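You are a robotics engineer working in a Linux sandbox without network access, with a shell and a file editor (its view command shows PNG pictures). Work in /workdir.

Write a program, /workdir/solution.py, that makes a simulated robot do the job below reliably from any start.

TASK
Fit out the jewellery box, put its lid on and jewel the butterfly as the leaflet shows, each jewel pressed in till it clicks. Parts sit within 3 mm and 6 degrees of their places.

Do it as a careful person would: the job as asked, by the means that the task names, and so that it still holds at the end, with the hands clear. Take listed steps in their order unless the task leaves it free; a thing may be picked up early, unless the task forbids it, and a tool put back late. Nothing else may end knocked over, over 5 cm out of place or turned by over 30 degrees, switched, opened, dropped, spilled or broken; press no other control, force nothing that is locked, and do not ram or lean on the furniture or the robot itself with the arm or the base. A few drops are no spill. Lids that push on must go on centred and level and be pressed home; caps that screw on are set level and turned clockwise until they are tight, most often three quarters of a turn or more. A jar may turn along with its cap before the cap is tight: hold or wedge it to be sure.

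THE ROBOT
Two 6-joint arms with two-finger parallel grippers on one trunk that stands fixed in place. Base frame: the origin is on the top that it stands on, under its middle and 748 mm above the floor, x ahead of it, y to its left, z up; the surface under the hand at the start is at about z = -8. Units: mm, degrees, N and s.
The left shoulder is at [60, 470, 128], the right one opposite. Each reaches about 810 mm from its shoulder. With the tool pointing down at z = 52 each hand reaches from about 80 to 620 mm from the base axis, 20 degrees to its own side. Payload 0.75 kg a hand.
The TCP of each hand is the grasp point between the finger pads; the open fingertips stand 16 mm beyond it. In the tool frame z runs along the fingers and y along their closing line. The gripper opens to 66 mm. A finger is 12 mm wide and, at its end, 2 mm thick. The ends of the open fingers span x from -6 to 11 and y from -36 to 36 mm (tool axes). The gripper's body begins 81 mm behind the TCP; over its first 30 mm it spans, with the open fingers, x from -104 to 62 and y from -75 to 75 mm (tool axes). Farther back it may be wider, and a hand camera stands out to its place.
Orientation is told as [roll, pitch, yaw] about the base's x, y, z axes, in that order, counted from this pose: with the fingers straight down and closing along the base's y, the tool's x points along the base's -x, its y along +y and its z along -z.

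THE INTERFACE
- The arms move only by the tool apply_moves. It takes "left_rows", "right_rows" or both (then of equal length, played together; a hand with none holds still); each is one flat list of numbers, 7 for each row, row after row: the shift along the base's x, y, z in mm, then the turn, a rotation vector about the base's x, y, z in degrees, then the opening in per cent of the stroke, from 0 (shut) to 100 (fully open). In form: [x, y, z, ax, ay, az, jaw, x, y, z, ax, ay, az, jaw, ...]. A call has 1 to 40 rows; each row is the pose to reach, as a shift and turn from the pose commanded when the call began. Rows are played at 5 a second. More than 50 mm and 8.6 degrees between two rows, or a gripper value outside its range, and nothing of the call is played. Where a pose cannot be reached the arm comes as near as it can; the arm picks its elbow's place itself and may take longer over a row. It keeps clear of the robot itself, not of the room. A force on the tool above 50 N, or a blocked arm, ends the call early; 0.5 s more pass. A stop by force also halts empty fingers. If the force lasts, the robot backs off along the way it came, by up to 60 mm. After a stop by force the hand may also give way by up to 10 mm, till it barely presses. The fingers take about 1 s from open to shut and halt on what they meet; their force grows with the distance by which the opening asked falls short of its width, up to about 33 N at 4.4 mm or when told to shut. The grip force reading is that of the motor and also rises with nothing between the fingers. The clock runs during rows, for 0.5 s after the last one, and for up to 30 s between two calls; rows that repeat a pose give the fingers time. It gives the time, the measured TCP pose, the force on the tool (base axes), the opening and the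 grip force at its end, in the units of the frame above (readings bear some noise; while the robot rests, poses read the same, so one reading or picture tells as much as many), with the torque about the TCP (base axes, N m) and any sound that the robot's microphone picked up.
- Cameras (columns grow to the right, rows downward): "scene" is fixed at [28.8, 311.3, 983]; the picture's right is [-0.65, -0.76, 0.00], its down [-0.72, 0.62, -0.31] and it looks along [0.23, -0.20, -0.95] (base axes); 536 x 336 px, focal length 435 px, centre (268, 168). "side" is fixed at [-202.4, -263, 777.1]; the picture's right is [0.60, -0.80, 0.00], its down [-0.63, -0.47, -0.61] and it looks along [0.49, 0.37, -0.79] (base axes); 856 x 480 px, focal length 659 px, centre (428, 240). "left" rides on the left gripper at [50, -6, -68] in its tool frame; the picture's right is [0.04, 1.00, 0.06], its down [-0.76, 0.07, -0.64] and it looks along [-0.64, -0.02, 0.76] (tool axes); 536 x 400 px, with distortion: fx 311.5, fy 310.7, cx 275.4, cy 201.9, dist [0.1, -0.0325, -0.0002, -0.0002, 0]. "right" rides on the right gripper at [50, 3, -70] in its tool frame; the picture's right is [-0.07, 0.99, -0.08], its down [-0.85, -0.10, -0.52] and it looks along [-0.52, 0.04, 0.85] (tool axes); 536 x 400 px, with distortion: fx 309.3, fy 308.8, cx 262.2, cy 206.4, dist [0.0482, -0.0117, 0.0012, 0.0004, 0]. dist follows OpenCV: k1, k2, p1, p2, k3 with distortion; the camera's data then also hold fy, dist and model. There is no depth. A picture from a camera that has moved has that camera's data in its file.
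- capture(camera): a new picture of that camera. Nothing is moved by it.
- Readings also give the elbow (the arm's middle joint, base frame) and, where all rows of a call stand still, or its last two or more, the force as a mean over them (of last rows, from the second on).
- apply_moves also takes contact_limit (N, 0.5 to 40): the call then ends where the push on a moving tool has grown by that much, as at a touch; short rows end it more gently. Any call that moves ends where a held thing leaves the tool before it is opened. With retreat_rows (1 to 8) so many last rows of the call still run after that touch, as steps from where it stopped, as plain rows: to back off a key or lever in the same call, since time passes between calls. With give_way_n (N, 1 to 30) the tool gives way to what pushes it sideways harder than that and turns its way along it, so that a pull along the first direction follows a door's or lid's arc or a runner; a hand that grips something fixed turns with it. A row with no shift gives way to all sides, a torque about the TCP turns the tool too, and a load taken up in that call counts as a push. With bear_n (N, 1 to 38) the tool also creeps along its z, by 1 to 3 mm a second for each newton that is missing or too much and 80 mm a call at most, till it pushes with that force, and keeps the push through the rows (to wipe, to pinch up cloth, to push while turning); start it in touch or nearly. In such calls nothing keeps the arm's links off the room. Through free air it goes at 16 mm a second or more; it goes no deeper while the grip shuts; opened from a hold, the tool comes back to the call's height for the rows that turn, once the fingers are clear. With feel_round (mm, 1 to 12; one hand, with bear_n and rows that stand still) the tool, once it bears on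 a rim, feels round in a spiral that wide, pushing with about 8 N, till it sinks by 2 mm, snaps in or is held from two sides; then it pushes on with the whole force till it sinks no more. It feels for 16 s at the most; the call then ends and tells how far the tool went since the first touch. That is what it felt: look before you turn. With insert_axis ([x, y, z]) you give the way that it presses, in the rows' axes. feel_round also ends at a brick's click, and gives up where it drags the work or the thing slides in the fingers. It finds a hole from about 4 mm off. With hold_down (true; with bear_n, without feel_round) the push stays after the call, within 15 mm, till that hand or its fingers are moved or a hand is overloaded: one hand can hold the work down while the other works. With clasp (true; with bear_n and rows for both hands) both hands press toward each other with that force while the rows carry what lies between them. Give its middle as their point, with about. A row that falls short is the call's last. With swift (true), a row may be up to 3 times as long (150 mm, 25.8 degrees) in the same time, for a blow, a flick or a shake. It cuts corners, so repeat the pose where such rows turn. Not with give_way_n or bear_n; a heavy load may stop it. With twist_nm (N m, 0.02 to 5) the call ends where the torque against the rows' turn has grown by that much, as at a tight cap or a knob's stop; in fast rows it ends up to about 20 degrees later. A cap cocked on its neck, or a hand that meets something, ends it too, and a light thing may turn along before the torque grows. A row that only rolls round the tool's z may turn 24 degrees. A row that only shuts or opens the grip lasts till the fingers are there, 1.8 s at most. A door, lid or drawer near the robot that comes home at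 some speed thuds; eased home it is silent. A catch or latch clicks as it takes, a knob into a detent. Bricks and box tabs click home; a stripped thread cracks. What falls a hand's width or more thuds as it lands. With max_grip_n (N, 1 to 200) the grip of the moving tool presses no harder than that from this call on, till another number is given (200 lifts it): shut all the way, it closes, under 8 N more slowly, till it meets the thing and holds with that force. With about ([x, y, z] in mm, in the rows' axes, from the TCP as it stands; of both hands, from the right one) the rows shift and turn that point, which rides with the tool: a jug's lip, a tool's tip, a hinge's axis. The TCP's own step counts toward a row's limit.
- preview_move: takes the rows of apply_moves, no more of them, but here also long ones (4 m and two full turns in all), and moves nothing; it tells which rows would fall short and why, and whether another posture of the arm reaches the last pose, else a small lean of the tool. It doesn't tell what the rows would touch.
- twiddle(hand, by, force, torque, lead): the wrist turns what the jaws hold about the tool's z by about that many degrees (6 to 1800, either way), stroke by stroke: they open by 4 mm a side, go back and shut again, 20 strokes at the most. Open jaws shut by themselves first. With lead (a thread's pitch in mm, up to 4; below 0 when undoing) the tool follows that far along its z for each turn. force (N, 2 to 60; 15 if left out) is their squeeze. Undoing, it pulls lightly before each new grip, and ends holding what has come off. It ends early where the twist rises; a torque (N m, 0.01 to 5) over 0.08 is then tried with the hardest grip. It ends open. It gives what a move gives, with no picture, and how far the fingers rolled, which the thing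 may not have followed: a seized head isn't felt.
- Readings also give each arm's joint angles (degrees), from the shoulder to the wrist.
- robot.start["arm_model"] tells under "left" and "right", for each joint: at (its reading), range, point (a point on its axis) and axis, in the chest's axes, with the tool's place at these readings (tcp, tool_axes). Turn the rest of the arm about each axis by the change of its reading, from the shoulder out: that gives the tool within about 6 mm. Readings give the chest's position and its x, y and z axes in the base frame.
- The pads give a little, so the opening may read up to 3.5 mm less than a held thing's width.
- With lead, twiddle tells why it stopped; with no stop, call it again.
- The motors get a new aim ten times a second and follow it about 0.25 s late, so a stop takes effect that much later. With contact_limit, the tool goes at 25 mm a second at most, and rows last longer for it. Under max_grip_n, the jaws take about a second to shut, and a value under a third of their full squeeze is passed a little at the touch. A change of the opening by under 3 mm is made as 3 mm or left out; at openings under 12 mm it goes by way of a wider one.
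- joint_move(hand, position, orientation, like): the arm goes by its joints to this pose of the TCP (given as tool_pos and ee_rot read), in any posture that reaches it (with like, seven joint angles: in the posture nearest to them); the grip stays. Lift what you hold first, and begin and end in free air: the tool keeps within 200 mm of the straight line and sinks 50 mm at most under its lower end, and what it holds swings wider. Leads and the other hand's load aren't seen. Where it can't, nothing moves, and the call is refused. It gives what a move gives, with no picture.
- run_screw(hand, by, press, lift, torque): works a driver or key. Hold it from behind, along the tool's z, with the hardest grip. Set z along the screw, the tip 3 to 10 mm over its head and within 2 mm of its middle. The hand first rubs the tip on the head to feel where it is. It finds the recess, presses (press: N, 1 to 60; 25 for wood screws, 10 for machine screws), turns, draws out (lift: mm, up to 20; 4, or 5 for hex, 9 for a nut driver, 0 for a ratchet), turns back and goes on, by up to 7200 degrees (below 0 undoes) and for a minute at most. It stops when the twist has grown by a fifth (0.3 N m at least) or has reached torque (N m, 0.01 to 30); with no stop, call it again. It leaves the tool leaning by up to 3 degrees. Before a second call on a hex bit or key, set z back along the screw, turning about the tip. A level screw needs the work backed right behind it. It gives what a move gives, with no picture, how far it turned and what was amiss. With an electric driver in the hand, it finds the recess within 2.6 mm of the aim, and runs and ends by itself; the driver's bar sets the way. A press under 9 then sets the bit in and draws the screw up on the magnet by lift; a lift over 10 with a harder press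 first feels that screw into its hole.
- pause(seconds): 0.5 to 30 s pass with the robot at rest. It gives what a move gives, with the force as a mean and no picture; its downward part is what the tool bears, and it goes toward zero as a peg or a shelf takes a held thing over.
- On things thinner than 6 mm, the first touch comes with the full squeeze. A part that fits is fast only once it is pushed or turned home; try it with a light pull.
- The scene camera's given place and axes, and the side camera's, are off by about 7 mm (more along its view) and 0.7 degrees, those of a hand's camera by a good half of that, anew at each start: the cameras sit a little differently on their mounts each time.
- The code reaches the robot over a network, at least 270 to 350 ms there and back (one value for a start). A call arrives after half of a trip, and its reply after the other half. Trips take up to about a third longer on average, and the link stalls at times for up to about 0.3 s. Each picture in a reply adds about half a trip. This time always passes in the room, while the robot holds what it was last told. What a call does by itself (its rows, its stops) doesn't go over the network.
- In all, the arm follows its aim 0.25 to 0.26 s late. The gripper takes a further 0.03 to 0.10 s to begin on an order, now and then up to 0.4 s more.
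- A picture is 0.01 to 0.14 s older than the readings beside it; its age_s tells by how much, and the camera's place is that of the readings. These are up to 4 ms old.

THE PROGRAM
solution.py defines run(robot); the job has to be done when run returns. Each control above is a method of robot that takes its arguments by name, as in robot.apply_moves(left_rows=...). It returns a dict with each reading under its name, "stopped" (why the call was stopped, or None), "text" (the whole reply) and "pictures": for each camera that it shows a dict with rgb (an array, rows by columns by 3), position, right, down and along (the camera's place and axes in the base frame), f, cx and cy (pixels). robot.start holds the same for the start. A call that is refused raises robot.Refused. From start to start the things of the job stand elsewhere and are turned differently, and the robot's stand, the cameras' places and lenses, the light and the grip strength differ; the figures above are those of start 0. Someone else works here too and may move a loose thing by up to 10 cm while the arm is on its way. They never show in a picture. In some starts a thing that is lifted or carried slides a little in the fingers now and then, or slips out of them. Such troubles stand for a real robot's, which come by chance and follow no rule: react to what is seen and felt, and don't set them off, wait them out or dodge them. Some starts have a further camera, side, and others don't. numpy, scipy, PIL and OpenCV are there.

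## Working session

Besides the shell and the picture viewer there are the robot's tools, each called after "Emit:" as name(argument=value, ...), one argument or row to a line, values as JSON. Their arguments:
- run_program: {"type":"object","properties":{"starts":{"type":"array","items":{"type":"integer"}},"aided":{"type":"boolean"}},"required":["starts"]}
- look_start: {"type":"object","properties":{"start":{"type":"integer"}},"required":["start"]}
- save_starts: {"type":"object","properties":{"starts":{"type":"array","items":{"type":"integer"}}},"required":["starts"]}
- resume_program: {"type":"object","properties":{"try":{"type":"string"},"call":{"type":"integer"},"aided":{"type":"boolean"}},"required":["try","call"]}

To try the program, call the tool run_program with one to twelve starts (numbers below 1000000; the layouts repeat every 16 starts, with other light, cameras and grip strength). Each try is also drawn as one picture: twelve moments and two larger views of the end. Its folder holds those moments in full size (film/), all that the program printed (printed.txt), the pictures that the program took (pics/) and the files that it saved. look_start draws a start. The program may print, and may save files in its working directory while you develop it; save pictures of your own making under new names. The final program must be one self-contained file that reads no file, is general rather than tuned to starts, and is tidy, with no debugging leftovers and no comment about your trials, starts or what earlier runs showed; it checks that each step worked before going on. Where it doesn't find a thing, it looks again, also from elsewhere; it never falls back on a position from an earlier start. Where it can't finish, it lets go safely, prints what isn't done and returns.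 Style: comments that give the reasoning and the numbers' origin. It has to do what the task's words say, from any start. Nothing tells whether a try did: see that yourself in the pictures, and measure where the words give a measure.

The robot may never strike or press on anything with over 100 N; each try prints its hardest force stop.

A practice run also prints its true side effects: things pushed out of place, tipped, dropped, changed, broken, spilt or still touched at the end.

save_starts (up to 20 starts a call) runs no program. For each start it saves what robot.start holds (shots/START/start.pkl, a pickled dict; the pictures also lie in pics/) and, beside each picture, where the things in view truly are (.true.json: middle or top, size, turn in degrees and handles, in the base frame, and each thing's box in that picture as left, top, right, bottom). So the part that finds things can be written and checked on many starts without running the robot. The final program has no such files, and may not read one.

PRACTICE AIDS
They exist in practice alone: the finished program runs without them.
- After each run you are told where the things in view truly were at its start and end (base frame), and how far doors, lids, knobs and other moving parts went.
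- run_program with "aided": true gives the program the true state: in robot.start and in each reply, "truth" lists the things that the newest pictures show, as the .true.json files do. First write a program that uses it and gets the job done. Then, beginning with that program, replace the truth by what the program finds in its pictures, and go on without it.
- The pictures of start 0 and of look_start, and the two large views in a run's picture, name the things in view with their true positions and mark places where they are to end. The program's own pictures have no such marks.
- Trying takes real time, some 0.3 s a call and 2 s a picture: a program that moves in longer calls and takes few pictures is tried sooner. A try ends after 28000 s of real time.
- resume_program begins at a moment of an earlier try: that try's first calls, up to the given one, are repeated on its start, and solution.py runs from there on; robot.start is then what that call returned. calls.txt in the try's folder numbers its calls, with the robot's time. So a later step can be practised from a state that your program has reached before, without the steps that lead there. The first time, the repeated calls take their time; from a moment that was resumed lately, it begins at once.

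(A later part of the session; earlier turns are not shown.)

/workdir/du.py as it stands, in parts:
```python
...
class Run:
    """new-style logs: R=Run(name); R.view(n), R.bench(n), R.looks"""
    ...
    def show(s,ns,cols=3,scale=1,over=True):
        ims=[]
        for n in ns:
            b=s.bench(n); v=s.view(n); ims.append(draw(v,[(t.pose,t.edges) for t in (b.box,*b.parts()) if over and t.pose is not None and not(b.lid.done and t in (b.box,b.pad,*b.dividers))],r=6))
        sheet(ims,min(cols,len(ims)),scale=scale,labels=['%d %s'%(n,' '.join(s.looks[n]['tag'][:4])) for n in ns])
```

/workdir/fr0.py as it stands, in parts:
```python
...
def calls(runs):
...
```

```bash
cd /workdir && cat traj.py; python3 traj.py 033_start214 683 697 | cut -c1-220; cat dev_log.py | head -120
```

```text
from du import *; from sol import *; import sys
np.set_printoptions(precision=1)
R=Run(sys.argv[1]); a,z=map(int,sys.argv[2:4]); b=None
for n in range(a,z+1):
    l=R.calls[n]
    if l['kind']=='look':
        b=R.bench(n); arm=b.working; p=arm.load or getattr(b,'pad'); t=[t for t in l['truth'] or [] if p.name in t['name'] or 'box' in t['name']]
        print(n,'look',[(x['centre'],x['yaw'],x['tilt']) for x in t][:2]); continue
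    if b is None: continue
    arm.read(l['r']); T=arm.tool()
    if arm.load:
        p.pose=T@arm.hold; S=p.host.pose@p.seat; S=min(p.alike(S),key=lambda S:norm(pose_twist(inverse(S)@p.pose)[3:])); o=pose_twist(inverse(S)@p.pose); F=np.array(l['r'][arm.name+'_wrist_force'])@S[:3,:3]
    else: o=apply(T,TIP); F=np.array(l['r'][arm.name+'_wrist_force'])
    print(n,l['tag'][0][:3],l['tag'][1][:4],o,'F',F,'rows',len(l['args'].get(arm.name+'_rows',[]))//7)
683 look [([310.0, 168.0, 20.0], 152.0, 0), ([265.0, -32.0, 10.0], 88.0, 0)]
684 gli set_ [-105.4  255.8  -46.2   -0.1    0.1   -6.2] F [ 0.7 -0.3  5.5] rows 7
685 gli lowe [-106.   257.4  -49.4   -0.1    0.1   -6.2] F [ 2.9 -1.7  4.6] rows 4
686 gli lowe [-107.   257.3  -52.4   -0.2    0.1   -6. ] F [ 2.7 -0.9  5.2] rows 3
687 gli lowe [-105.8  256.4  -52.4    0.    -0.3   -6.3] F [-4.6  2.3  9.3] rows 3
688 gli lowe [-103.8  255.   -52.2   -0.5   -0.8   -6.5] F [-2.3  1.5 12.4] rows 5
689 bea set_ [-103.8  255.1  -52.2   -0.5   -0.8   -6.6] F [-1.9  2.1 -0.8] rows 3
690 jaw let_ [-103.7  255.1  -52.2   -0.5   -0.8   -6.6] F [-2.7  0.8 -0.8] rows 2
691 gli let_ [-101.5  255.2   42.6   -0.6   -0.9   -6.8] F [ 3.2 -0.6 -7.6] rows 15
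692 swi trav [ -74.7 -667.9  157.3    0.3   19.5   -1. ] F [-3.7  1.7 -7.3] rows 20
693 swi trav [ -74.7 -667.9  157.4    0.3   19.5   -1. ] F [-3.3  0.7 -6.5] rows 0
694 look [([310.0, 168.0, 20.0], 152.0, 0), ([323.0, 194.0, 20.0], -33.0, 0)]
695 swi trav [169.7 -44.5  44.9] F [  9.2 -20.9  -0.5] rows 24
696 look [([310.0, 168.0, 20.0], 152.0, 0), ([323.0, 194.0, 20.0], -33.0, 0)]
697 swi trav [481.7 178.7 176.4] F [12.3 -8.1  2.8] rows 15
import pickle, time, traceback, zlib, base64, io, sys
np.set_printoptions(precision=1, suppress=True, linewidth=200)
LOG, MARKS, NOTES = [], {}, []
class Spy:
    def __init__(s, robot):
        s.r = robot; s.start = robot.start; s.Refused = robot.Refused; s.truth = robot.start.get('truth'); s.n = 0; s.t = 0
    def __getattr__(s, k):
        f = getattr(s.r, k)
        def g(**a):
            r = f(**a); s.n += 1; s.t = r.get('time_s', s.t)
            if k == 'capture': s.pic = r['pictures'][a['camera']]; s.truth = r.get('truth')
            else:
                LOG.append(dict(kind=k, n=s.n, args=a, tag=tags(), r={x: y for x, y in r.items() if x not in ('pictures', 'truth')}))
                for x in r['text'].split('\n'):
                    if 'heard' in x: note(x)
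                if r['stopped']: note('STOPPED', r['stopped'], tags())
            return r
        return g
def tags():
    f = sys._getframe(2); tag = []
    while f and len(tag) < 7:
        if f.f_code.co_name not in ('wrapped', 'play', 'follow'): tag.append(f.f_code.co_name)
        f = f.f_back
    return tag
def note(*a):
    NOTES.append('%d %.0fs ' % (SPY.n, SPY.t) + ' '.join('%.2f' % x if isinstance(x, float) else str(x) for x in a))
_look = Arm.look
def look(self):
    v = _look(self)
    p = dict(self.robot.pic); p['rgb'] = cv2.imencode('.png', np.asarray(p['rgb']))[1]
    v.n = self.robot.n
    LOG.append(dict(kind='look', n=self.robot.n, h=self.name, pic=p, truth=self.robot.truth, q=v.q, gap=v.gap, pose=v.pose, tag=tags(), state=freeze(BENCH)))
    return v
Arm.look = look
class Freezer(pickle.Pickler):
    def persistent_id(s, o):
        if isinstance(o, Spy): return 'SPY'
        if isinstance(o, View): return 'NOTHING'
        if isinstance(o, type) and globals().get(o.__name__) is o and o.__module__ == Arm.__module__: return o.__name__
class Thawer(pickle.Unpickler):
    def persistent_load(s, k): return globals().get(k)
def freeze(b):
    f = io.BytesIO(); s, b.sightings = b.sightings, []; Freezer(f).dump(b); b.sightings = s; return f.getvalue()
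def mark(b, label=''):
    MARKS[b.robot.n] = freeze(b); note('MARK', label)
def dump(b):
    mark(b, 'end'); pickle.dump(dict(log=LOG, marks=MARKS), open('log.pkl', 'wb')); open('notes.txt', 'w').write('\n'.join(NOTES) + '\n')
def begin(robot):
    global SPY, BENCH
    SPY = Spy(robot)
    if 'RESUME' in globals():
        SPY.n = RESUME[0]; BENCH = Thawer(io.BytesIO(zlib.decompress(base64.b64decode(RESUME[1])))).load()
    else: BENCH = Fitter(SPY)
    return BENCH
def tru(part):
    T = [t for t in SPY.truth or [] if t['name'].endswith(part.name)]
    if not T or part.pose is None: return ''
    t = min(T, key=lambda t: norm(t['centre'] - part.pose[:3, 3]))
    return 'TRUE %s %s y%d t%d' % (t['name'][:9], np.array(t['centre'], int), t['yaw'], t['tilt'])
def where(p): return 'None' if p.pose is None else '%s y%.0f t%.0f' % (p.pose[:3, 3], heading(p.pose[:3, 0]), tilt(p.pose))
def watch(cls, name, after, before=lambda *a, **k: None):
    f = getattr(cls, name)
    def wrapped(*a, **k):
        m = before(*a, **k); r = f(*a, **k); note(name, *after(r, m, *a, **k)); return r
    setattr(cls, name, wrapped)
_best_fit = best_fit
def best_fit(fits, least):
    global LAST
    f = _best_fit(fits, least); g = f or max(fits, key=lambda f: f.share, default=None)
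    LAST = g and '%.2f/%d %s' % (g.share, g.found, g.values[:6]); return f
_trouble = Trouble.__init__
def trouble_init(s, *a): note('TROUBLE', *a); _trouble(s, *a)
Trouble.__init__ = trouble_init
watch(Thing, 'track', lambda r, m, t, v, d, *_: (t.name, d, r or 'FAILED', LAST))
watch(Stock, 'find_clasp', lambda r, m, b: (np.array([b.box.clasp_votes(v) * 10 for t, v, _ in b.sightings if t is b.box]),))
watch(Part, 'in_host', lambda r, m, *a: (LAST,)); watch(Jewel, 'in_host', lambda r, m, *a: (LAST,))
watch(Arm, 'lower', lambda r, m, a, T, *_: ('from', m, 'to', (apply(a.tool(), TIP) - apply(T, TIP)) @ rot_z(heading(T[:3, 0])), 'push', a.push), lambda a, T, *_: (apply(a.tool(), TIP) - apply(T, TIP)) @ rot_z(heading(T[:3, 0])))
watch(Stock, 'inspect', lambda r, m, b, p, a: (a.name, r or 'FAILED', [k[:9] for k in p.kinds], where(p), tru(p), 'off %s' % p.off_seat() if p.host and norm(p.off_seat()[:3]) < 30 else ''))
watch(Stock, 'locate', lambda r, m, b, t, *a: (t.name, where(t), tru(t)))
watch(Stock, 'take_stock', lambda r, m, b, *a, **k: ('; '.join('%s %s' % (t.name, 'LOST' if t.lost else where(t)) for t in (b.board, *b.dividers) if not getattr(t, 'done', 0)), ' '.join('%s%d' % (j.pose[:2, 3].astype(int), len(j.kinds)) for j in b.jewels if not j.done)))
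watch(Planner, 'plan', lambda r, m, b, p: (r[0].name, 'lean', r[1].lean, 'at', apply(r[1].pose, TIP), 'cost', r[2].cost, 'open', r[2].opening, 'direct' if r[3] else 'VIA TABLE', '%.1fs' % (time.process_time() - m)), lambda *a: time.process_time())
watch(Fitter, 'check_hold', lambda r, m, b, a, v, **k: ('gap', a.gap, LAST, '' if r else 'UNSEEN', 'slid', (a.hold - inverse(a.grasp.pose))[:3, 3], pose_twist(a.hold @ a.grasp.pose)[3:], tru(a.load)))
watch(Fitter, 'press', lambda r, m, b, a, p: ('push', LOG[-2]['r'][a.name + '_wrist_force'][2], 'off', apply(inverse(p.host.pose @ p.seat), (a.tool() @ a.hold)[:3, 3] if a.load else apply(a.tool(), TIP) - Z * p.hull[:, 2].max()), 'clicks', int(a.clicked)))
watch(Fitter, 'push_home', lambda r, m, b, p: (p.name, 'ok' if p.pressed else 'JAMMED'))
watch(Bench, 'adjust', lambda r, m, b: (r or 'FAILED', len(b.sightings)))
```

```bash
cd /workdir && cat src/45_things.py
```

```text
# ---------------------------------------------------------------------------------------------
# The things on the bench: how each is recognised, gripped and seated.
# ---------------------------------------------------------------------------------------------

COARSE, FINE = (16, 10, 6, 3, 2, 2), (8, 5, 3, 2, 2)       # reaches of a fit, in pixels
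JEWELS = {"small pink jewel": (SMALL, PINK), "small teal jewel": (SMALL, TEAL), "small blue jewel": (SMALL, BLUE),
          "large teal jewel": (LARGE, TEAL), "large purple jewel": (LARGE, PURPLE)}


def best_fit(fits, least_share):
    """The fit that explains the most edges, with a fine for those that it misses; None if all are poor."""
    return max((fit for fit in fits if fit.share > least_share and fit.found > 10),
               key=lambda fit: fit.found * (1 - 0.4 / fit.share), default=None)


class Thing:
    """A thing with edges for the camera, and blocks (lowest corner, highest corner) to keep clear of."""

    rounding = 0.0
    height_doubt = 0.3           # against that of its place

    def __init__(self, name, blocks):
        self.name, self.blocks = name, np.array(blocks, float)
        self.hull = np.vstack([grid(*block.T) for block in self.blocks])
        self.pose, self.lost = None, True
        self.guests = []         # the parts that are seated in it

    def bare(self, edges, eye):
        """Those of its edges that its guests do not hide."""
        return unhidden(edges, eye, [bounds(apply(part.seat, part.hull), 1) for part in self.guests])

    def distances(self, points):
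        """How far each point is from each block; below zero it is inside."""
        local = apply(inverse(self.pose), points).reshape(-1, 1, 3)
        out = np.maximum(self.blocks[:, 0] - local, local - self.blocks[:, 1])
        aside = norm(out[..., :2].clip(0)) + out[..., :2].max(2).clip(None, 0) - self.rounding
        out = np.stack([aside, out[..., 2]], -1)
        return norm(out.clip(0)) + out.max(2).clip(None, 0)

    def track(self, views, doubt, least_share=0.6):
        """Correct its place by about so many mm, and its yaw by half as many degrees. False if it is not there."""
        spread = np.array([1, 1, self.height_doubt, 0.01, 0.01, 0.5]) * doubt
        fits = [fit_pose(views, self.edges, self.pose, spread, reaches, axes=pose(R=self.pose[:3, :3].T))
                for reaches in ([COARSE, FINE] if doubt > 2 else [FINE])]
        # Where few edges show, the long reach may catch a wrong one: so a jump has to explain clearly more of them.
        fit = max(fits, key=lambda fit: fit.share - 0.01 * norm(fit.values[:2]))
        if not best_fit([fit], least_share):
            return False
        self.pose = fit.pose
        return True


class Box(Thing):
    def __init__(self):
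        super().__init__("box", BOX_BLOCKS)

    def edges(self, eye):
        return self.bare(box_edges(eye), eye)

    def clasp_votes(self, view):
        """Above zero if the picture shows the bright clasp on the -y wall or bare wood on the other."""
        votes = 0.0
        for side in (1, -1):
            wall = grid((-6, 0, 6, -36, -30, -24, 24, 30, 36), (-side * (BOX_Y + 1),), (31, 35, 39))
            pixels = view.project(apply(self.pose, wall)).reshape(3, -1, 2)
            eye = apply(inverse(self.pose), view.pose[:3, 3]) - wall.mean(0)
            seen = view.shows(pixels).all(1)
            if angle_between(eye, -side * Y) < 75 and seen[0] and seen[1:].any():
                middle, *beside = sample(view.rgb, pixels[seen])[..., 1].mean(1)
                votes += side * np.clip(middle / (np.mean(beside) + 1e-6) - 1.25, -0.2, 0.2)
        return votes


class Board(Thing):
    edges = staticmethod(board_edges)

    def __init__(self):
        super().__init__("board", [((-BOARD_X, -BOARD_Y, 0), (BOARD_X, BOARD_Y, BOARD_TOP))])


class Grasp:
    """The tool's pose in a part's frame: spun about the part's z, rolled, and leant about the closing line."""

    def __init__(self, tip, spin, lean, width, cost=0.0, roll=0.0):
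        R = rot_z(spin) @ rot(X * roll) @ rot_y(lean) @ FINGERS_DOWN
        self.pose, self.lean, self.width, self.cost = pose(tip - R @ TIP, R), lean, width, cost


class Part(Thing):
    """A thing that has to be brought to its seat, a pose in the frame of its host."""

    host = seat = None
    pressed = doubtful = False
    pushes = rests = 0           # how often it has been pushed on in its seat, and set down on the table
    nudges = np.outer((0, 0, 1.5, -1.5), X)  # where it does not go in, it is tried again, then to the sides
    symmetry = (0, 180)          # turns about its z that make no difference
    least_share = 0.8            # of its edges that have to be seen to recognise it
    look_from = 160.0
    sight_lines = (-Z, -Z)       # the ways to look at it, in its own frame
    most_lean = 30               # of the fingers, while they seat it
    drop = 0.0                   # it is let go this far over its seat
    guided = (-4.5, 3.5)         # if it stops between these heights over that, it has found its way in
    squeeze = 200.0              # N to grip it with at most; this much means no limit
    press = 16.0                 # N to push it home with
    leeway = (2.5, 2.5, 2.5, 4, 2, 3)        # how far it may be seen off its seat, along and about its own axes
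    in_seat = 0                  # beyond its leeway but within this, it is pushed into place and not taken out

    def __init__(self, name, blocks):
        super().__init__(name, blocks)
        self.kinds = [name]

    @property
    def done(self):
        return self.host is not None and self in self.host.guests

    @property
    def pose(self):
        """Once it is seated, it and its host move as one."""
        return self.host.pose @ self.seat if self.done else self.loose_pose

    @pose.setter
    def pose(self, T):
        if self.done:
            self.host.pose = T @ inverse(self.seat)
        self.loose_pose = T

    def alike(self, T):
        return [T @ pose(R=rot_z(yaw)) for yaw in self.symmetry]

    def off_seat(self):
        """Shift and turn from its seat."""
        return min((pose_twist(inverse(T) @ self.pose) for T in self.alike(self.host.pose @ self.seat)),
                   key=lambda off: norm(off[3:]))

    def within(self, limits):
        return (np.abs(self.off_seat()) < limits).all()

    def way_in(self, seat):
        """Stretches of poses over its seat, in that frame; after each it is felt whether the part went along."""
        return [[pose(Z * 9.7), pose(Z * 6.7)]]          # a jewel's peg and the lid's lip are 6 mm deep

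    def turns_left(self, tilt):
        """How many more times it has to be turned over if it is let go at this tilt."""
        return 0 if tilt < 1 else np.inf

    def held_edges(self, grip, gap):
        return self.edges

    def in_hand(self, view, grip, fresh):
        """A fit of how it sits in the fingers. The grip has the tool's axes and lies where the fingers press.

        One picture can hardly tell a shift across the fingers from one along them. A fresh grip errs across them;
        later on, the part can have slid toward their tips or swivelled.
        """
        spread, shifts = np.array(self.slack, float), (2 * X, -2 * X)
        if not fresh:
            spread[[0, 2]], shifts = (0.25 * spread[0], 3), (4 * Z, -4 * Z)
        starts = [0 * X, *shifts, *np.outer((2.5, -2.5), spread * np.eye(6)[4])]
        fitted = partial(fit_pose, [view], self.held_edges(grip, view.gap), self.pose, spread, axes=grip)
        return max(fitted(FINE), fitted(COARSE, starts), key=lambda fit: fit.score)

    def in_host(self, views):
        """A fit of it in its seat or lodged over that, where the box and the other parts hide much of it; or None."""
        def fitted(edges, place, spread, reaches):
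            def showing(eye):
                own = edges(eye)
                return unhidden((apply(place, own[0]), *own), apply(place, eye), blocks)[1:]

            return fit_pose(views, showing, self.host.pose @ place, spread, reaches)

        blocks = [*self.host.blocks] + [bounds(apply(part.seat, part.hull)) for part in self.host.guests]
        return (best_fit([fitted(self.seated_edges, self.seat, (2, 2, 1, 0.5, 0.3, 2), FINE)], 0.9 * self.least_share)
                or best_fit([fitted(self.edges, self.seat @ T, (3, 2, 4, 4, 4, 2), COARSE) for T in self.lodgings()],
                            self.least_share))


class Divider(Part):
    look_from = 200.0
    sight_lines = ((0, 0.45, -1), (0, -0.45, -1))
    nudges = np.outer((0, 0, 2, -2), Y)
    guided = (-4.5, 6)
    press = 12.0
    slack = (2, 0.3, 1, 0.5, 1.5, 1)
    leeway, in_seat = (3, 2.5, 3, 4, 2, 3), (4, 3, 10, 6, 6, 3)

    def __init__(self, name, half):
        super().__init__(name, [np.outer((-1, 1), (half, DIVIDER_HALF, DIVIDER_TOP))])
        self.half = half

    def way_in(self, seat):
        # It has only a millimetre of play, so it goes in aslant, well clear of the wall at its lower end. That end
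        # then leans on the wall while the other end comes down, which therefore cannot miss. Farther down it
        # levels out, or it would wedge, and circles to find its slots.
        rim = BOX_TOP - FLOOR
        entry = [(4.8, 0, rim + 16), (4.8, 0, rim + 12), (-3.6, 0, rim), (-3.6, 0, rim - 3)]
        way = [shifted(self.slanted(np.interp(z, (rim - 17, rim - 3), (0, -8)), 0), (x, y, z))
               for x, y, z in (*entry, *helix(rim - 3.5, rim - 27, 2) * MIRROR_X)]
        return [way[:20], way[20:36], way[36:]]

    def slanted(self, first, second):
        """Its pose over the seat when its two ends are so high."""
        return pose(Z * ((first + second) / 2 - DIVIDER_TOP),
                    rot_y(np.degrees(np.arcsin((first - second) / 2 / self.half)))) @ pose(Z * DIVIDER_TOP)

    def edges(self, eye):
        return divider_edges(self.half)

    seated_edges = edges

    def grasps(self):
        # An end or a notch close to the camera shows how it sits in the fingers. 10 mm deep leaves the
        # fingertips above the clips and the jewels.
        places = (0, -14, 46, -46) if self.half > 70 else (-16, -22, -30, 16, 28)
        return [Grasp((x, 0, DIVIDER_TOP - 10), 0, lean, 2 * DIVIDER_HALF, 0.25 * abs(x - places[self.half < 70]))
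                for x in places for lean in range(-30, 31, 10)]

    def lodgings(self):
        """Each end may be down, on its ribs or on the rim."""
        return [self.slanted(*ends) for ends in itertools.product((0, 14, 28, 40), repeat=2)]

    def recognise(self, views):
        starts = [(x, y, 0, 0, pitch) for x, y, pitch in np.vstack([(0, 0, 0), 7 * np.eye(3), -7 * np.eye(3)])]
        fit = fit_pose(views, self.edges, self.pose, (6, 6, 3, 0.1, 6, 4), COARSE, starts)
        return best_fit([fit], 0.9 * self.least_share)


class Pad(Part):
    edges, seated_edges = staticmethod(pad_edges), staticmethod(partial(pad_edges, in_cell=True))
    least_share = 0.55
    most_lean = 20
    drop = 14.0                  # any lower, the opening fingers would take hold of the dividers beside it
    squeeze = 8.0                # the full grip sinks the thin fingertips so deep that they can get caught in it
    press = 8.0
    slack = (1.5, 0.2, 1, 0.5, 4, 0.5)
    leeway, in_seat = (1.7, 2.4, 3.5, 5, 5, 5), (6, 5, 9, 12, 12, 10)

    def __init__(self):
        super().__init__("ring pad", [(-PAD_HALVES, PAD_HALVES)])

    def way_in(self, seat):
        # It passes the rim (40) well clear of it, then moves over its cell above the dividers (28). The ribs leave it
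        # less than a millimetre to either side, so it circles as it comes down between them.
        y = 5 * seat[1, 1]
        return [[pose(point) for point in ((0, y, 47), (0, y, 37), Z * 34, *helix(30, 18, 1.6), Z * 17)]]

    def grasps(self):
        found = []
        for spin, lean in itertools.product((0, 90), range(-180, 180, 10)):
            up = (rot_z(spin) @ rot_y(lean))[:, 2]
            surface = 1 / np.abs(up / PAD_HALVES).max()
            found.append(Grasp(up * (surface - 13), spin, lean, 2 * PAD_HALVES[0 if spin else 1]))
        return found

    def held_edges(self, grip, gap):
        def squashed(eye):
            points, directions, signs = pad_edges(eye / scale)
            return points * scale, unit(directions * scale), signs

        # The jaws read about a millimetre less than its width, and it bulges a little.
        scale = np.where(np.abs(grip[:3, 1]) > 0.7, (gap + 1) / 2 / PAD_HALVES, 1.02)
        return squashed

    def lodgings(self):
        """It may stick on its way down, or be tipped toward or onto any side."""
        tips = np.vstack([(0, 0, 0), ring(22, 4), ring(44, 4), ring(90, 4)])
        return [pose(Z * z, rot(tip)) for tip in tips for z in (8, 16, 24)]

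    def turns_left(self, tilt):
        return tilt / 40 if tilt < 30 else 1 + abs(tilt - 90) / 40 if tilt < 115 else np.inf

    def recognise(self, views):
        places = grid(*[np.arange(-12.5, 13, 2.5)] * 2, (-11, -5, 0, 5, 11)) + self.pose[:3, 3]
        guesses = []
        for face, count in ((np.eye(3), 4), (rot_y(90), 3), (rot(X * 90), 3), (rot_y(180), 2)):
            guesses += match(views, pad_edges, [rot_z(yaw) @ face for yaw in range(0, 360, 11)], places, 1.5)[:count]
        fits = [fit_pose(views, pad_edges, T, (4, 4, 4, 10, 10, 10), COARSE) for T in guesses]
        return best_fit(fits, self.least_share)


class Lid(Part):
    symmetry = (0,)
    look_from = 220.0
    most_lean = 20
    nudges = np.vstack([(0, 0, 0), ring(1.4, 4), ring(2.6, 6)])
    press = 24.0
    slack = (2, 1, 2, 2, 3, 2)               # how far it may be off in the fingers, along and about the tool's axes
    leeway = (150, 150, 2.5, 1.5, 1.2, 60)   # level and at this height, its lip can only be inside the box

    def __init__(self):
        super().__init__("lid", [((-BOX_X, -BOX_Y, -LID_FACE), (BOX_X, BOX_Y, 0)), HANDLE_BLOCK])

    def edges(self, eye):
        return self.bare(lid_edges(eye), eye)

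    def grasps(self):
        return [Grasp(Z * (4 + abs(lean) / 12), spin, lean, 15) for spin in (90, 270) for lean in range(-20, 21, 10)]

    def recognise(self, views):
        return best_fit([fit_pose(views, self.edges, self.pose, (8, 8, 5, 4, 4, 4), (24,) + COARSE)], 0.75)


class Jewel(Part):
    """A jewel, or a spot that may be one. Its kinds are those that it could still turn out to be."""

    symmetry = range(0, 360, 15)
    height_doubt = 0.05          # a quarter of a pixel in its size would already be a millimetre
    look_from = 140.0
    most_lean = 10
    guided = (-8, 3.5)
    press = 44.0
    slack = (1.2, 0.3, 0.3, 0.3, 0.5, 0.1)
    leeway = (4, 4, 5, 8, 8, 180)            # its click tells the rest

    def __init__(self, kinds, T):
        super().__init__("jewel", [((0, 0, -BEZEL), (0, 0, 2 * BEZEL))])
        self.pose, self.lost = T, False
        self.narrow_to(kinds)

    def narrow_to(self, kinds):
        self.kinds = kinds
        radii, colours = zip(*[JEWELS[kind] for kind in kinds])
        self.rounding, self.colour = max(radii), colours[0] if len(set(colours)) == 1 else ANY
        self.hull = np.vstack([ring(PEG_RADIUS - 0.5, 16, -PEG_END), ring(0.96 * self.rounding, 24, -BEZEL),
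                               ring(self.rounding, 24, BEZEL), ring(self.rounding / 2, 8, BEZEL + self.rounding / 2)])

    def distances(self, points):
        """A grey spot may be no jewel at all, so it is kept clear of but never bars the way."""
        return super().distances(points).clip(1 if len(self.kinds) == len(JEWELS) else -np.inf)

    def near(self, others, distance):
        return any(norm((self.pose - other.pose)[:3, 3]) < distance for other in others)

    def edges(self, eye):
        """Seen aslant from above, the far facets mirror what is behind them, so their edge is left out."""
        edges = points, _, signs = jewel_edges(self.rounding, self.colour, eye)
        far = (signs != ANY) & (points[:, :2] @ unit(eye[:2]) < -0.3 * self.rounding)
        return select(edges, ~far) if 27 < angle_between(eye, Z) < 50 and tilt(self.pose) < 20 else edges

    def grasps(self):
        # From above the tips stop short of the bezel's foot; from the side they go well past its widest part.
        found = [Grasp(rot_y(lean)[:, 2] * -(1.7 + 2.3 * np.sin(np.radians(lean)) ** 2), 0, lean, 2 * self.rounding)
                 for lean in range(-180, 180, 5)]
        # If one of its sides is hard against something, it can still be pinched between its peg and its rim or top.
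        for roll, lean in itertools.product((45, -45, 90, -90), range(-180, 180, 15)):
            _, across, up = (rot(X * roll) @ rot_y(lean)).T
            low, high = np.sort(self.hull @ across)[[0, -1]]
            found.append(Grasp(across * (low + high) / 2 - 6.5 * up, 0, lean, high - low, 40, roll))
        return found

    def turns_left(self, tilt):
        # Up to 55 degrees it falls onto peg and rim, up to 105 onto its side, and beyond that back onto its crown.
        return 0 if tilt < 1 else 1 + abs(tilt - 35) / 200 if tilt < 52 else 2 + (max(tilt - 95, 0) / 10) ** 2

    def in_host(self, views):
        """Once it has clicked, it need only be seen standing there."""
        fit = fit_pose(views, self.edges, self.host.pose @ self.seat, (1.5, 1.5, 1, 0.01, 0.01, 0.01), FINE)
        return best_fit([fit], 0.6) if self.pressed else None

    def recognise(self, views):
        places = grid(*[np.arange(-10.5, 11, 1.5)] * 2, (-6, -3, 0, 3)) + self.pose[:3, 3]
        fits = {kind: max(jewel_fits(views, places, *JEWELS[kind]), key=lambda fit: fit.worth) for kind in self.kinds}
        best = max(fits, key=lambda kind: fits[kind].worth)
        fit = fits[best]
        # Wood and cloth fit up to 0.62 of the edges, a jewel from 0.72 on. On a facet it shows only a sliver of colour.
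        self.doubtful = fit.share > 0.62
        if fit.share < 0.68 or fit.colours < (0.5 if 100 < tilt(fit.pose) < 150 else 0.65):
            return None
        # The farther it is turned over, the less its stone shows; face down it shows only its size.
        least = fit.worth - np.interp(tilt(fit.pose), (50, 100, 120), (0, 0.06, 1))
        self.narrow_to([kind for kind in fits if JEWELS[kind][0] == JEWELS[best][0] and fits[kind].worth >= least])
        return fit


def jewel_fits(views, places, radius, colour):
    """Fits of a jewel that stands, lies on peg and rim, leans on something, or lies on its side, a facet or its top."""
    edges = partial(jewel_edges, radius, colour)
    for slant, loose in ((0, 0), (74 - 3.3 * radius, 3), (68, 5), (93, 2), (132, 6), (180, 0)):
        turns = [rot_z(yaw) @ rot_y(slant) for yaw in range(0, 360, 20 if loose else 360)]
        for T in match(views, edges, turns, places, 0.8)[:2]:
            fit = fit_pose(views, edges, T, (3, 3, 2, 3 * loose + 0.01, loose + 0.01, 0.01), FINE)
            fit.colours = true_colours(views, edges, fit.pose, colour)
            # The metal mirrors its surroundings. So colours count for less than edges, and a standing jewel, whose
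            # bezel hardly shows against the ground, gets a head start.
            fit.worth = fit.share * np.sqrt(fit.colours) * (1 if slant else 1.25)
            yield fit


def true_colours(views, edges, T, colour):
    """For a jewel at this pose: the share of its edges that have the stone's colour, or none, just inside them."""
    right = [0.0]
    for view in views:
        seen = inverse(view.pose) @ T
        points, directions, signs = edges(inverse(seen)[:3, 3])
        pixels, normals = view.trace(seen, points, directions)
        # Colours bleed across an edge, yet a stone may show as no more than a sliver: so two depths are tried.
        inside = pixels + np.multiply.outer((1.2, 2.6), normals) * view.focal[0] / seen[2, 3]
        tints = {hue: tint(sample(view.rgb, inside), hue) for hue in HUES}
        most = np.max(list(tints.values()), 0)
        stone = (tints[colour] > 0.22) * tints[colour] / most.clip(0.22)
        right += list(np.where(signs == ANY, most[1] < 0.35, stone.max(0))[view.shows(pixels)])
    return np.mean(right)
```

```bash
cd /workdir && export OMP_NUM_THREADS=1 && cat du.py | head -80; python3 - <<'E'
from du import *
R=Run('033_start214')
for n in range(679,700):
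    l=R.calls[n]
    if l['kind']=='look':
        print(n,[(t['name'][:10],t['centre'],t['yaw'],t['tilt']) for t in l['truth'] if 'small blue' in t['name']])
    else: print(n,l['tag'][:3],l['r']['time_s'],l['r']['right_finger_gap'],l['r']['right_tool_pos'],l['r']['right_ee_rot'], l['r']['left_tool_pos'])
R.show([683,694,696,764,770,801],cols=3)
E
```

```text
import pickle,cv2,numpy as np
np.set_printoptions(precision=2,suppress=True,linewidth=200)
def load(r): return pickle.load(open(f'runs/{r}/log.pkl','rb'))
def sheet(ims,cols,out='v/a.png',scale=1,labels=None):
    o=[]
    for i,im in enumerate(ims):
        im=np.ascontiguousarray(np.clip(im,0,255).astype(np.uint8))
        if im.ndim==2: im=np.dstack([im]*3)
        if scale!=1: im=cv2.resize(im,None,fx=scale,fy=scale,interpolation=cv2.INTER_CUBIC if scale>1 else cv2.INTER_AREA)
        im=im.copy(); cv2.putText(im,str(labels[i] if labels is not None else i),(3,14),0,0.45,(255,0,0),1); o.append(im)
    H=max(i.shape[0] for i in o); W=max(i.shape[1] for i in o)
    o=[np.pad(i,((0,H-i.shape[0]),(0,W-i.shape[1]),(0,0))) for i in o]
    while len(o)%cols: o.append(o[0]*0)
    cv2.imwrite(out,np.vstack([np.hstack(o[i:i+cols]) for i in range(0,len(o),cols)])[...,::-1])
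class FR:
    def __init__(s,st): s.start=st
def replay(run,start=None):
    """bench + views of a run (final errors)"""
    import sol
    D=load(run); s=int(run.split('start')[1].split('_')[0]) if start is None else start
    b=sol.Bench(FR(pickle.load(open(f'shots/{s%16}/start.pkl','rb')))); st=D['state']; b.table=st['table']
    for a in b.arms: vars(a).update(st['arms'][a.name])
    for a in b.arms:
        if len(a.errors)==15: a.errors=np.insert(a.errors,9,[0,0,0])
    for t,p in zip(b.things,st['poses']): t.pose=p
    V={}
    for l in D['log']:
        if l['kind']!='look': continue
        p=dict(l['pic']); p['rgb']=cv2.imdecode(p['rgb'],1); v=sol.View(p); v.arm=getattr(b,l['h']); v.q=l['q']; v.gap=l['gap']; v.arm.register(v); v.n=l['n']; v.tag=l['tag']; v.truth=l['truth']; V[v.n]=v
    return b,V,D
def draw(v,items,s=1,r=10):
    from sol import apply,inverse
    im=cv2.resize(v.rgb,None,fx=s,fy=s,interpolation=cv2.INTER_CUBIC)
    for T,edges in items:
        P=edges(apply(inverse(T),v.pose[:3,3]))[0] if callable(edges) else edges
        for u in v.project(apply(T,P)): cv2.circle(im,tuple(np.round(((np.clip(u,-999,999)+.5)*s-.5)*16).astype(int)),r,(255,255,0),-1,cv2.LINE_AA,4)
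    return im
def crop(im,v,p,w,s=1):
    u=v.project(np.asarray(p,float)); return cv2.getRectSubPix(np.float32(im),(int(w*s),int(w*s)),tuple(map(float,(u+.5)*s-.5)))
def world(b,D,V=None):
    """truth frame -> my frame, from box and lid; and the truth list"""
    from sol import heading,wrap,pose,rot_z
    tr=[l for l in D['log'] if l['kind']=='scene'][0]; g=lambda s:[t for t in tr['truth'] if s in t['name']]
    box=g('box')[0]; a=[wrap(heading(b.box.pose[:3,0])-box['yaw'],180)]
    if g('lid'):
        lid=g('lid')[0]; a+=[wrap(heading(b.lid.pose[:3,0])-lid['yaw'])]+[heading(b.lid.pose[:3,3]-b.box.pose[:3,3])-heading(np.subtract(lid['centre'],box['centre']))]*2
    a=np.mean(a); return pose(b.box.pose[:3,3]-rot_z(a)@(*box['centre'][:2],box['foot_top_z'][0]),rot_z(a)),tr['truth'],tr['n']
S16=(17,18,19,20,21,22,25,26,29,30)
import io
def thaw(st):
    import sol
    class U(pickle.Unpickler):
        def persistent_load(s,k): return getattr(sol,k,None)
    return U(io.BytesIO(st)).load()
class Run:
    """new-style logs: R=Run(name); R.view(n), R.bench(n), R.looks"""
    def __init__(s,r):
        s.D=load(r); s.looks={l['n']:l for l in s.D['log'] if l['kind']=='look'}; s.calls={l['n']:l for l in s.D['log']}
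    def bench(s,n): return thaw(s.looks[n]['state'] if n in s.looks else s.D['marks'][n])
    def view(s,n,b=None):
        import sol
        l=s.looks[n]; b=b or s.bench(n); p=dict(l['pic']); p['rgb']=cv2.imdecode(p['rgb'],1); v=sol.View(p); v.arm=getattr(b,l['h']); v.q=l['q']; v.gap=l['gap']; v.arm.register(v); v.n=n; v.tag=l['tag']; v.truth=l['truth']; return v
    def between(s,a,b): return [n for n in s.looks if a<=n<=b]
    def show(s,ns,cols=3,scale=1,over=True):
        ims=[]
        for n in ns:
            b=s.bench(n); v=s.view(n); ims.append(draw(v,[(t.pose,t.edges) for t in (b.box,*b.parts()) if over and t.pose is not None and not(b.lid.done and t in (b.box,b.pad,*b.dividers))],r=6))
        sheet(ims,min(cols,len(ims)),scale=scale,labels=['%d %s'%(n,' '.join(s.looks[n]['tag'][:4])) for n in ns])
679 [('small blue', [254.0, 185.0, 59.0], -70.0, 0), ('small blue', [263.0, -185.0, 3.0], -84.0, 43)]
680 ['glide', 'pick', 'carry'] 1595.9 16.3 [264.3, -192.0, 50.2] [-0.7, 23.9, -95.0] [296.4, 542.8, 231.9]
681 ['swing', 'travel', 'set_down'] 1605.0 16.0 [142.2, -47.7, 124.3] [-0.7, -21.1, 98.1] [296.4, 542.8, 231.9]
682 ['swing', 'travel', 'set_down'] 1607.1 16.0 [140.1, -40.3, 44.3] [-3.2, -21.0, 104.1] [296.4, 542.8, 231.9]
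683 [('small blue', [254.0, 185.0, 59.0], -70.0, 0), ('small blue', [142.0, -44.0, 28.0], 112.0, 2)]
684 ['glide', 'set_down', 'carry'] 1609.9 16.0 [139.9, -40.3, 26.9] [-3.1, -20.6, 104.4] [296.4, 542.8, 231.9]
685 ['glide', 'lower', 'set_down'] 1611.5 16.0 [138.6, -41.4, 23.7] [-3.1, -20.6, 104.4] [296.4, 542.8, 231.9]
686 ['glide', 'lower', 'set_down'] 1612.9 16.0 [139.0, -42.4, 20.7] [-3.2, -20.6, 104.6] [296.4, 542.8, 231.9]
687 ['glide', 'lower', 'set_down'] 1614.4 16.0 [139.6, -41.1, 20.7] [-3.0, -21.0, 104.2] [296.4, 542.8, 231.9]
688 ['glide', 'lower', 'set_down'] 1616.2 16.0 [140.2, -39.0, 20.9] [-3.6, -21.5, 104.3] [296.4, 542.8, 231.9]
689 ['bear', 'set_down', 'carry'] 1617.7 16.0 [140.1, -39.0, 20.9] [-3.6, -21.5, 104.2] [296.4, 542.8, 231.9]
690 ['jaws', 'let_go', 'set_down'] 1619.1 28.2 [140.1, -38.9, 20.9] [-3.6, -21.5, 104.2] [296.4, 542.8, 232.0]
691 ['glide', 'let_go', 'set_down'] 1622.9 28.2 [138.6, -35.8, 115.7] [-3.6, -21.7, 103.9] [296.4, 542.8, 232.0]
692 ['swing', 'travel', 'park'] 1627.9 28.2 [304.5, -540.0, 232.7] [-1.5, -2.2, 3.8] [296.4, 542.8, 232.0]
693 ['swing', 'travel', 'look_at'] 1633.9 28.2 [304.5, -540.0, 232.8] [-1.5, -2.2, 3.8] [152.7, -52.6, 71.5]
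694 [('small blue', [254.0, 185.0, 59.0], -70.0, 0), ('small blue', [142.0, -42.0, 4.0], 112.0, 0)]
695 ['swing', 'travel', 'look_at'] 1640.2 28.2 [304.5, -540.0, 232.8] [-1.5, -2.2, 3.8] [182.1, -39.9, 56.9]
696 [('small blue', [254.0, 185.0, 59.0], -70.0, 0), ('small blue', [57.0, -87.0, 4.0], 137.0, 87)]
697 ['swing', 'travel', 'look_at'] 1645.7 28.2 [304.5, -540.0, 232.8] [-1.5, -2.2, 3.8] [478.4, 189.0, 188.7]
698 [('small blue', [254.0, 185.0, 59.0], -70.0, 0), ('small blue', [57.0, -87.0, 3.0], 141.0, 93)]
699 ['swing', 'travel', 'look_at'] 1649.7 28.2 [304.5, -540.0, 232.8] [-1.5, -2.2, 3.8] [483.5, 117.2, 191.9]
```

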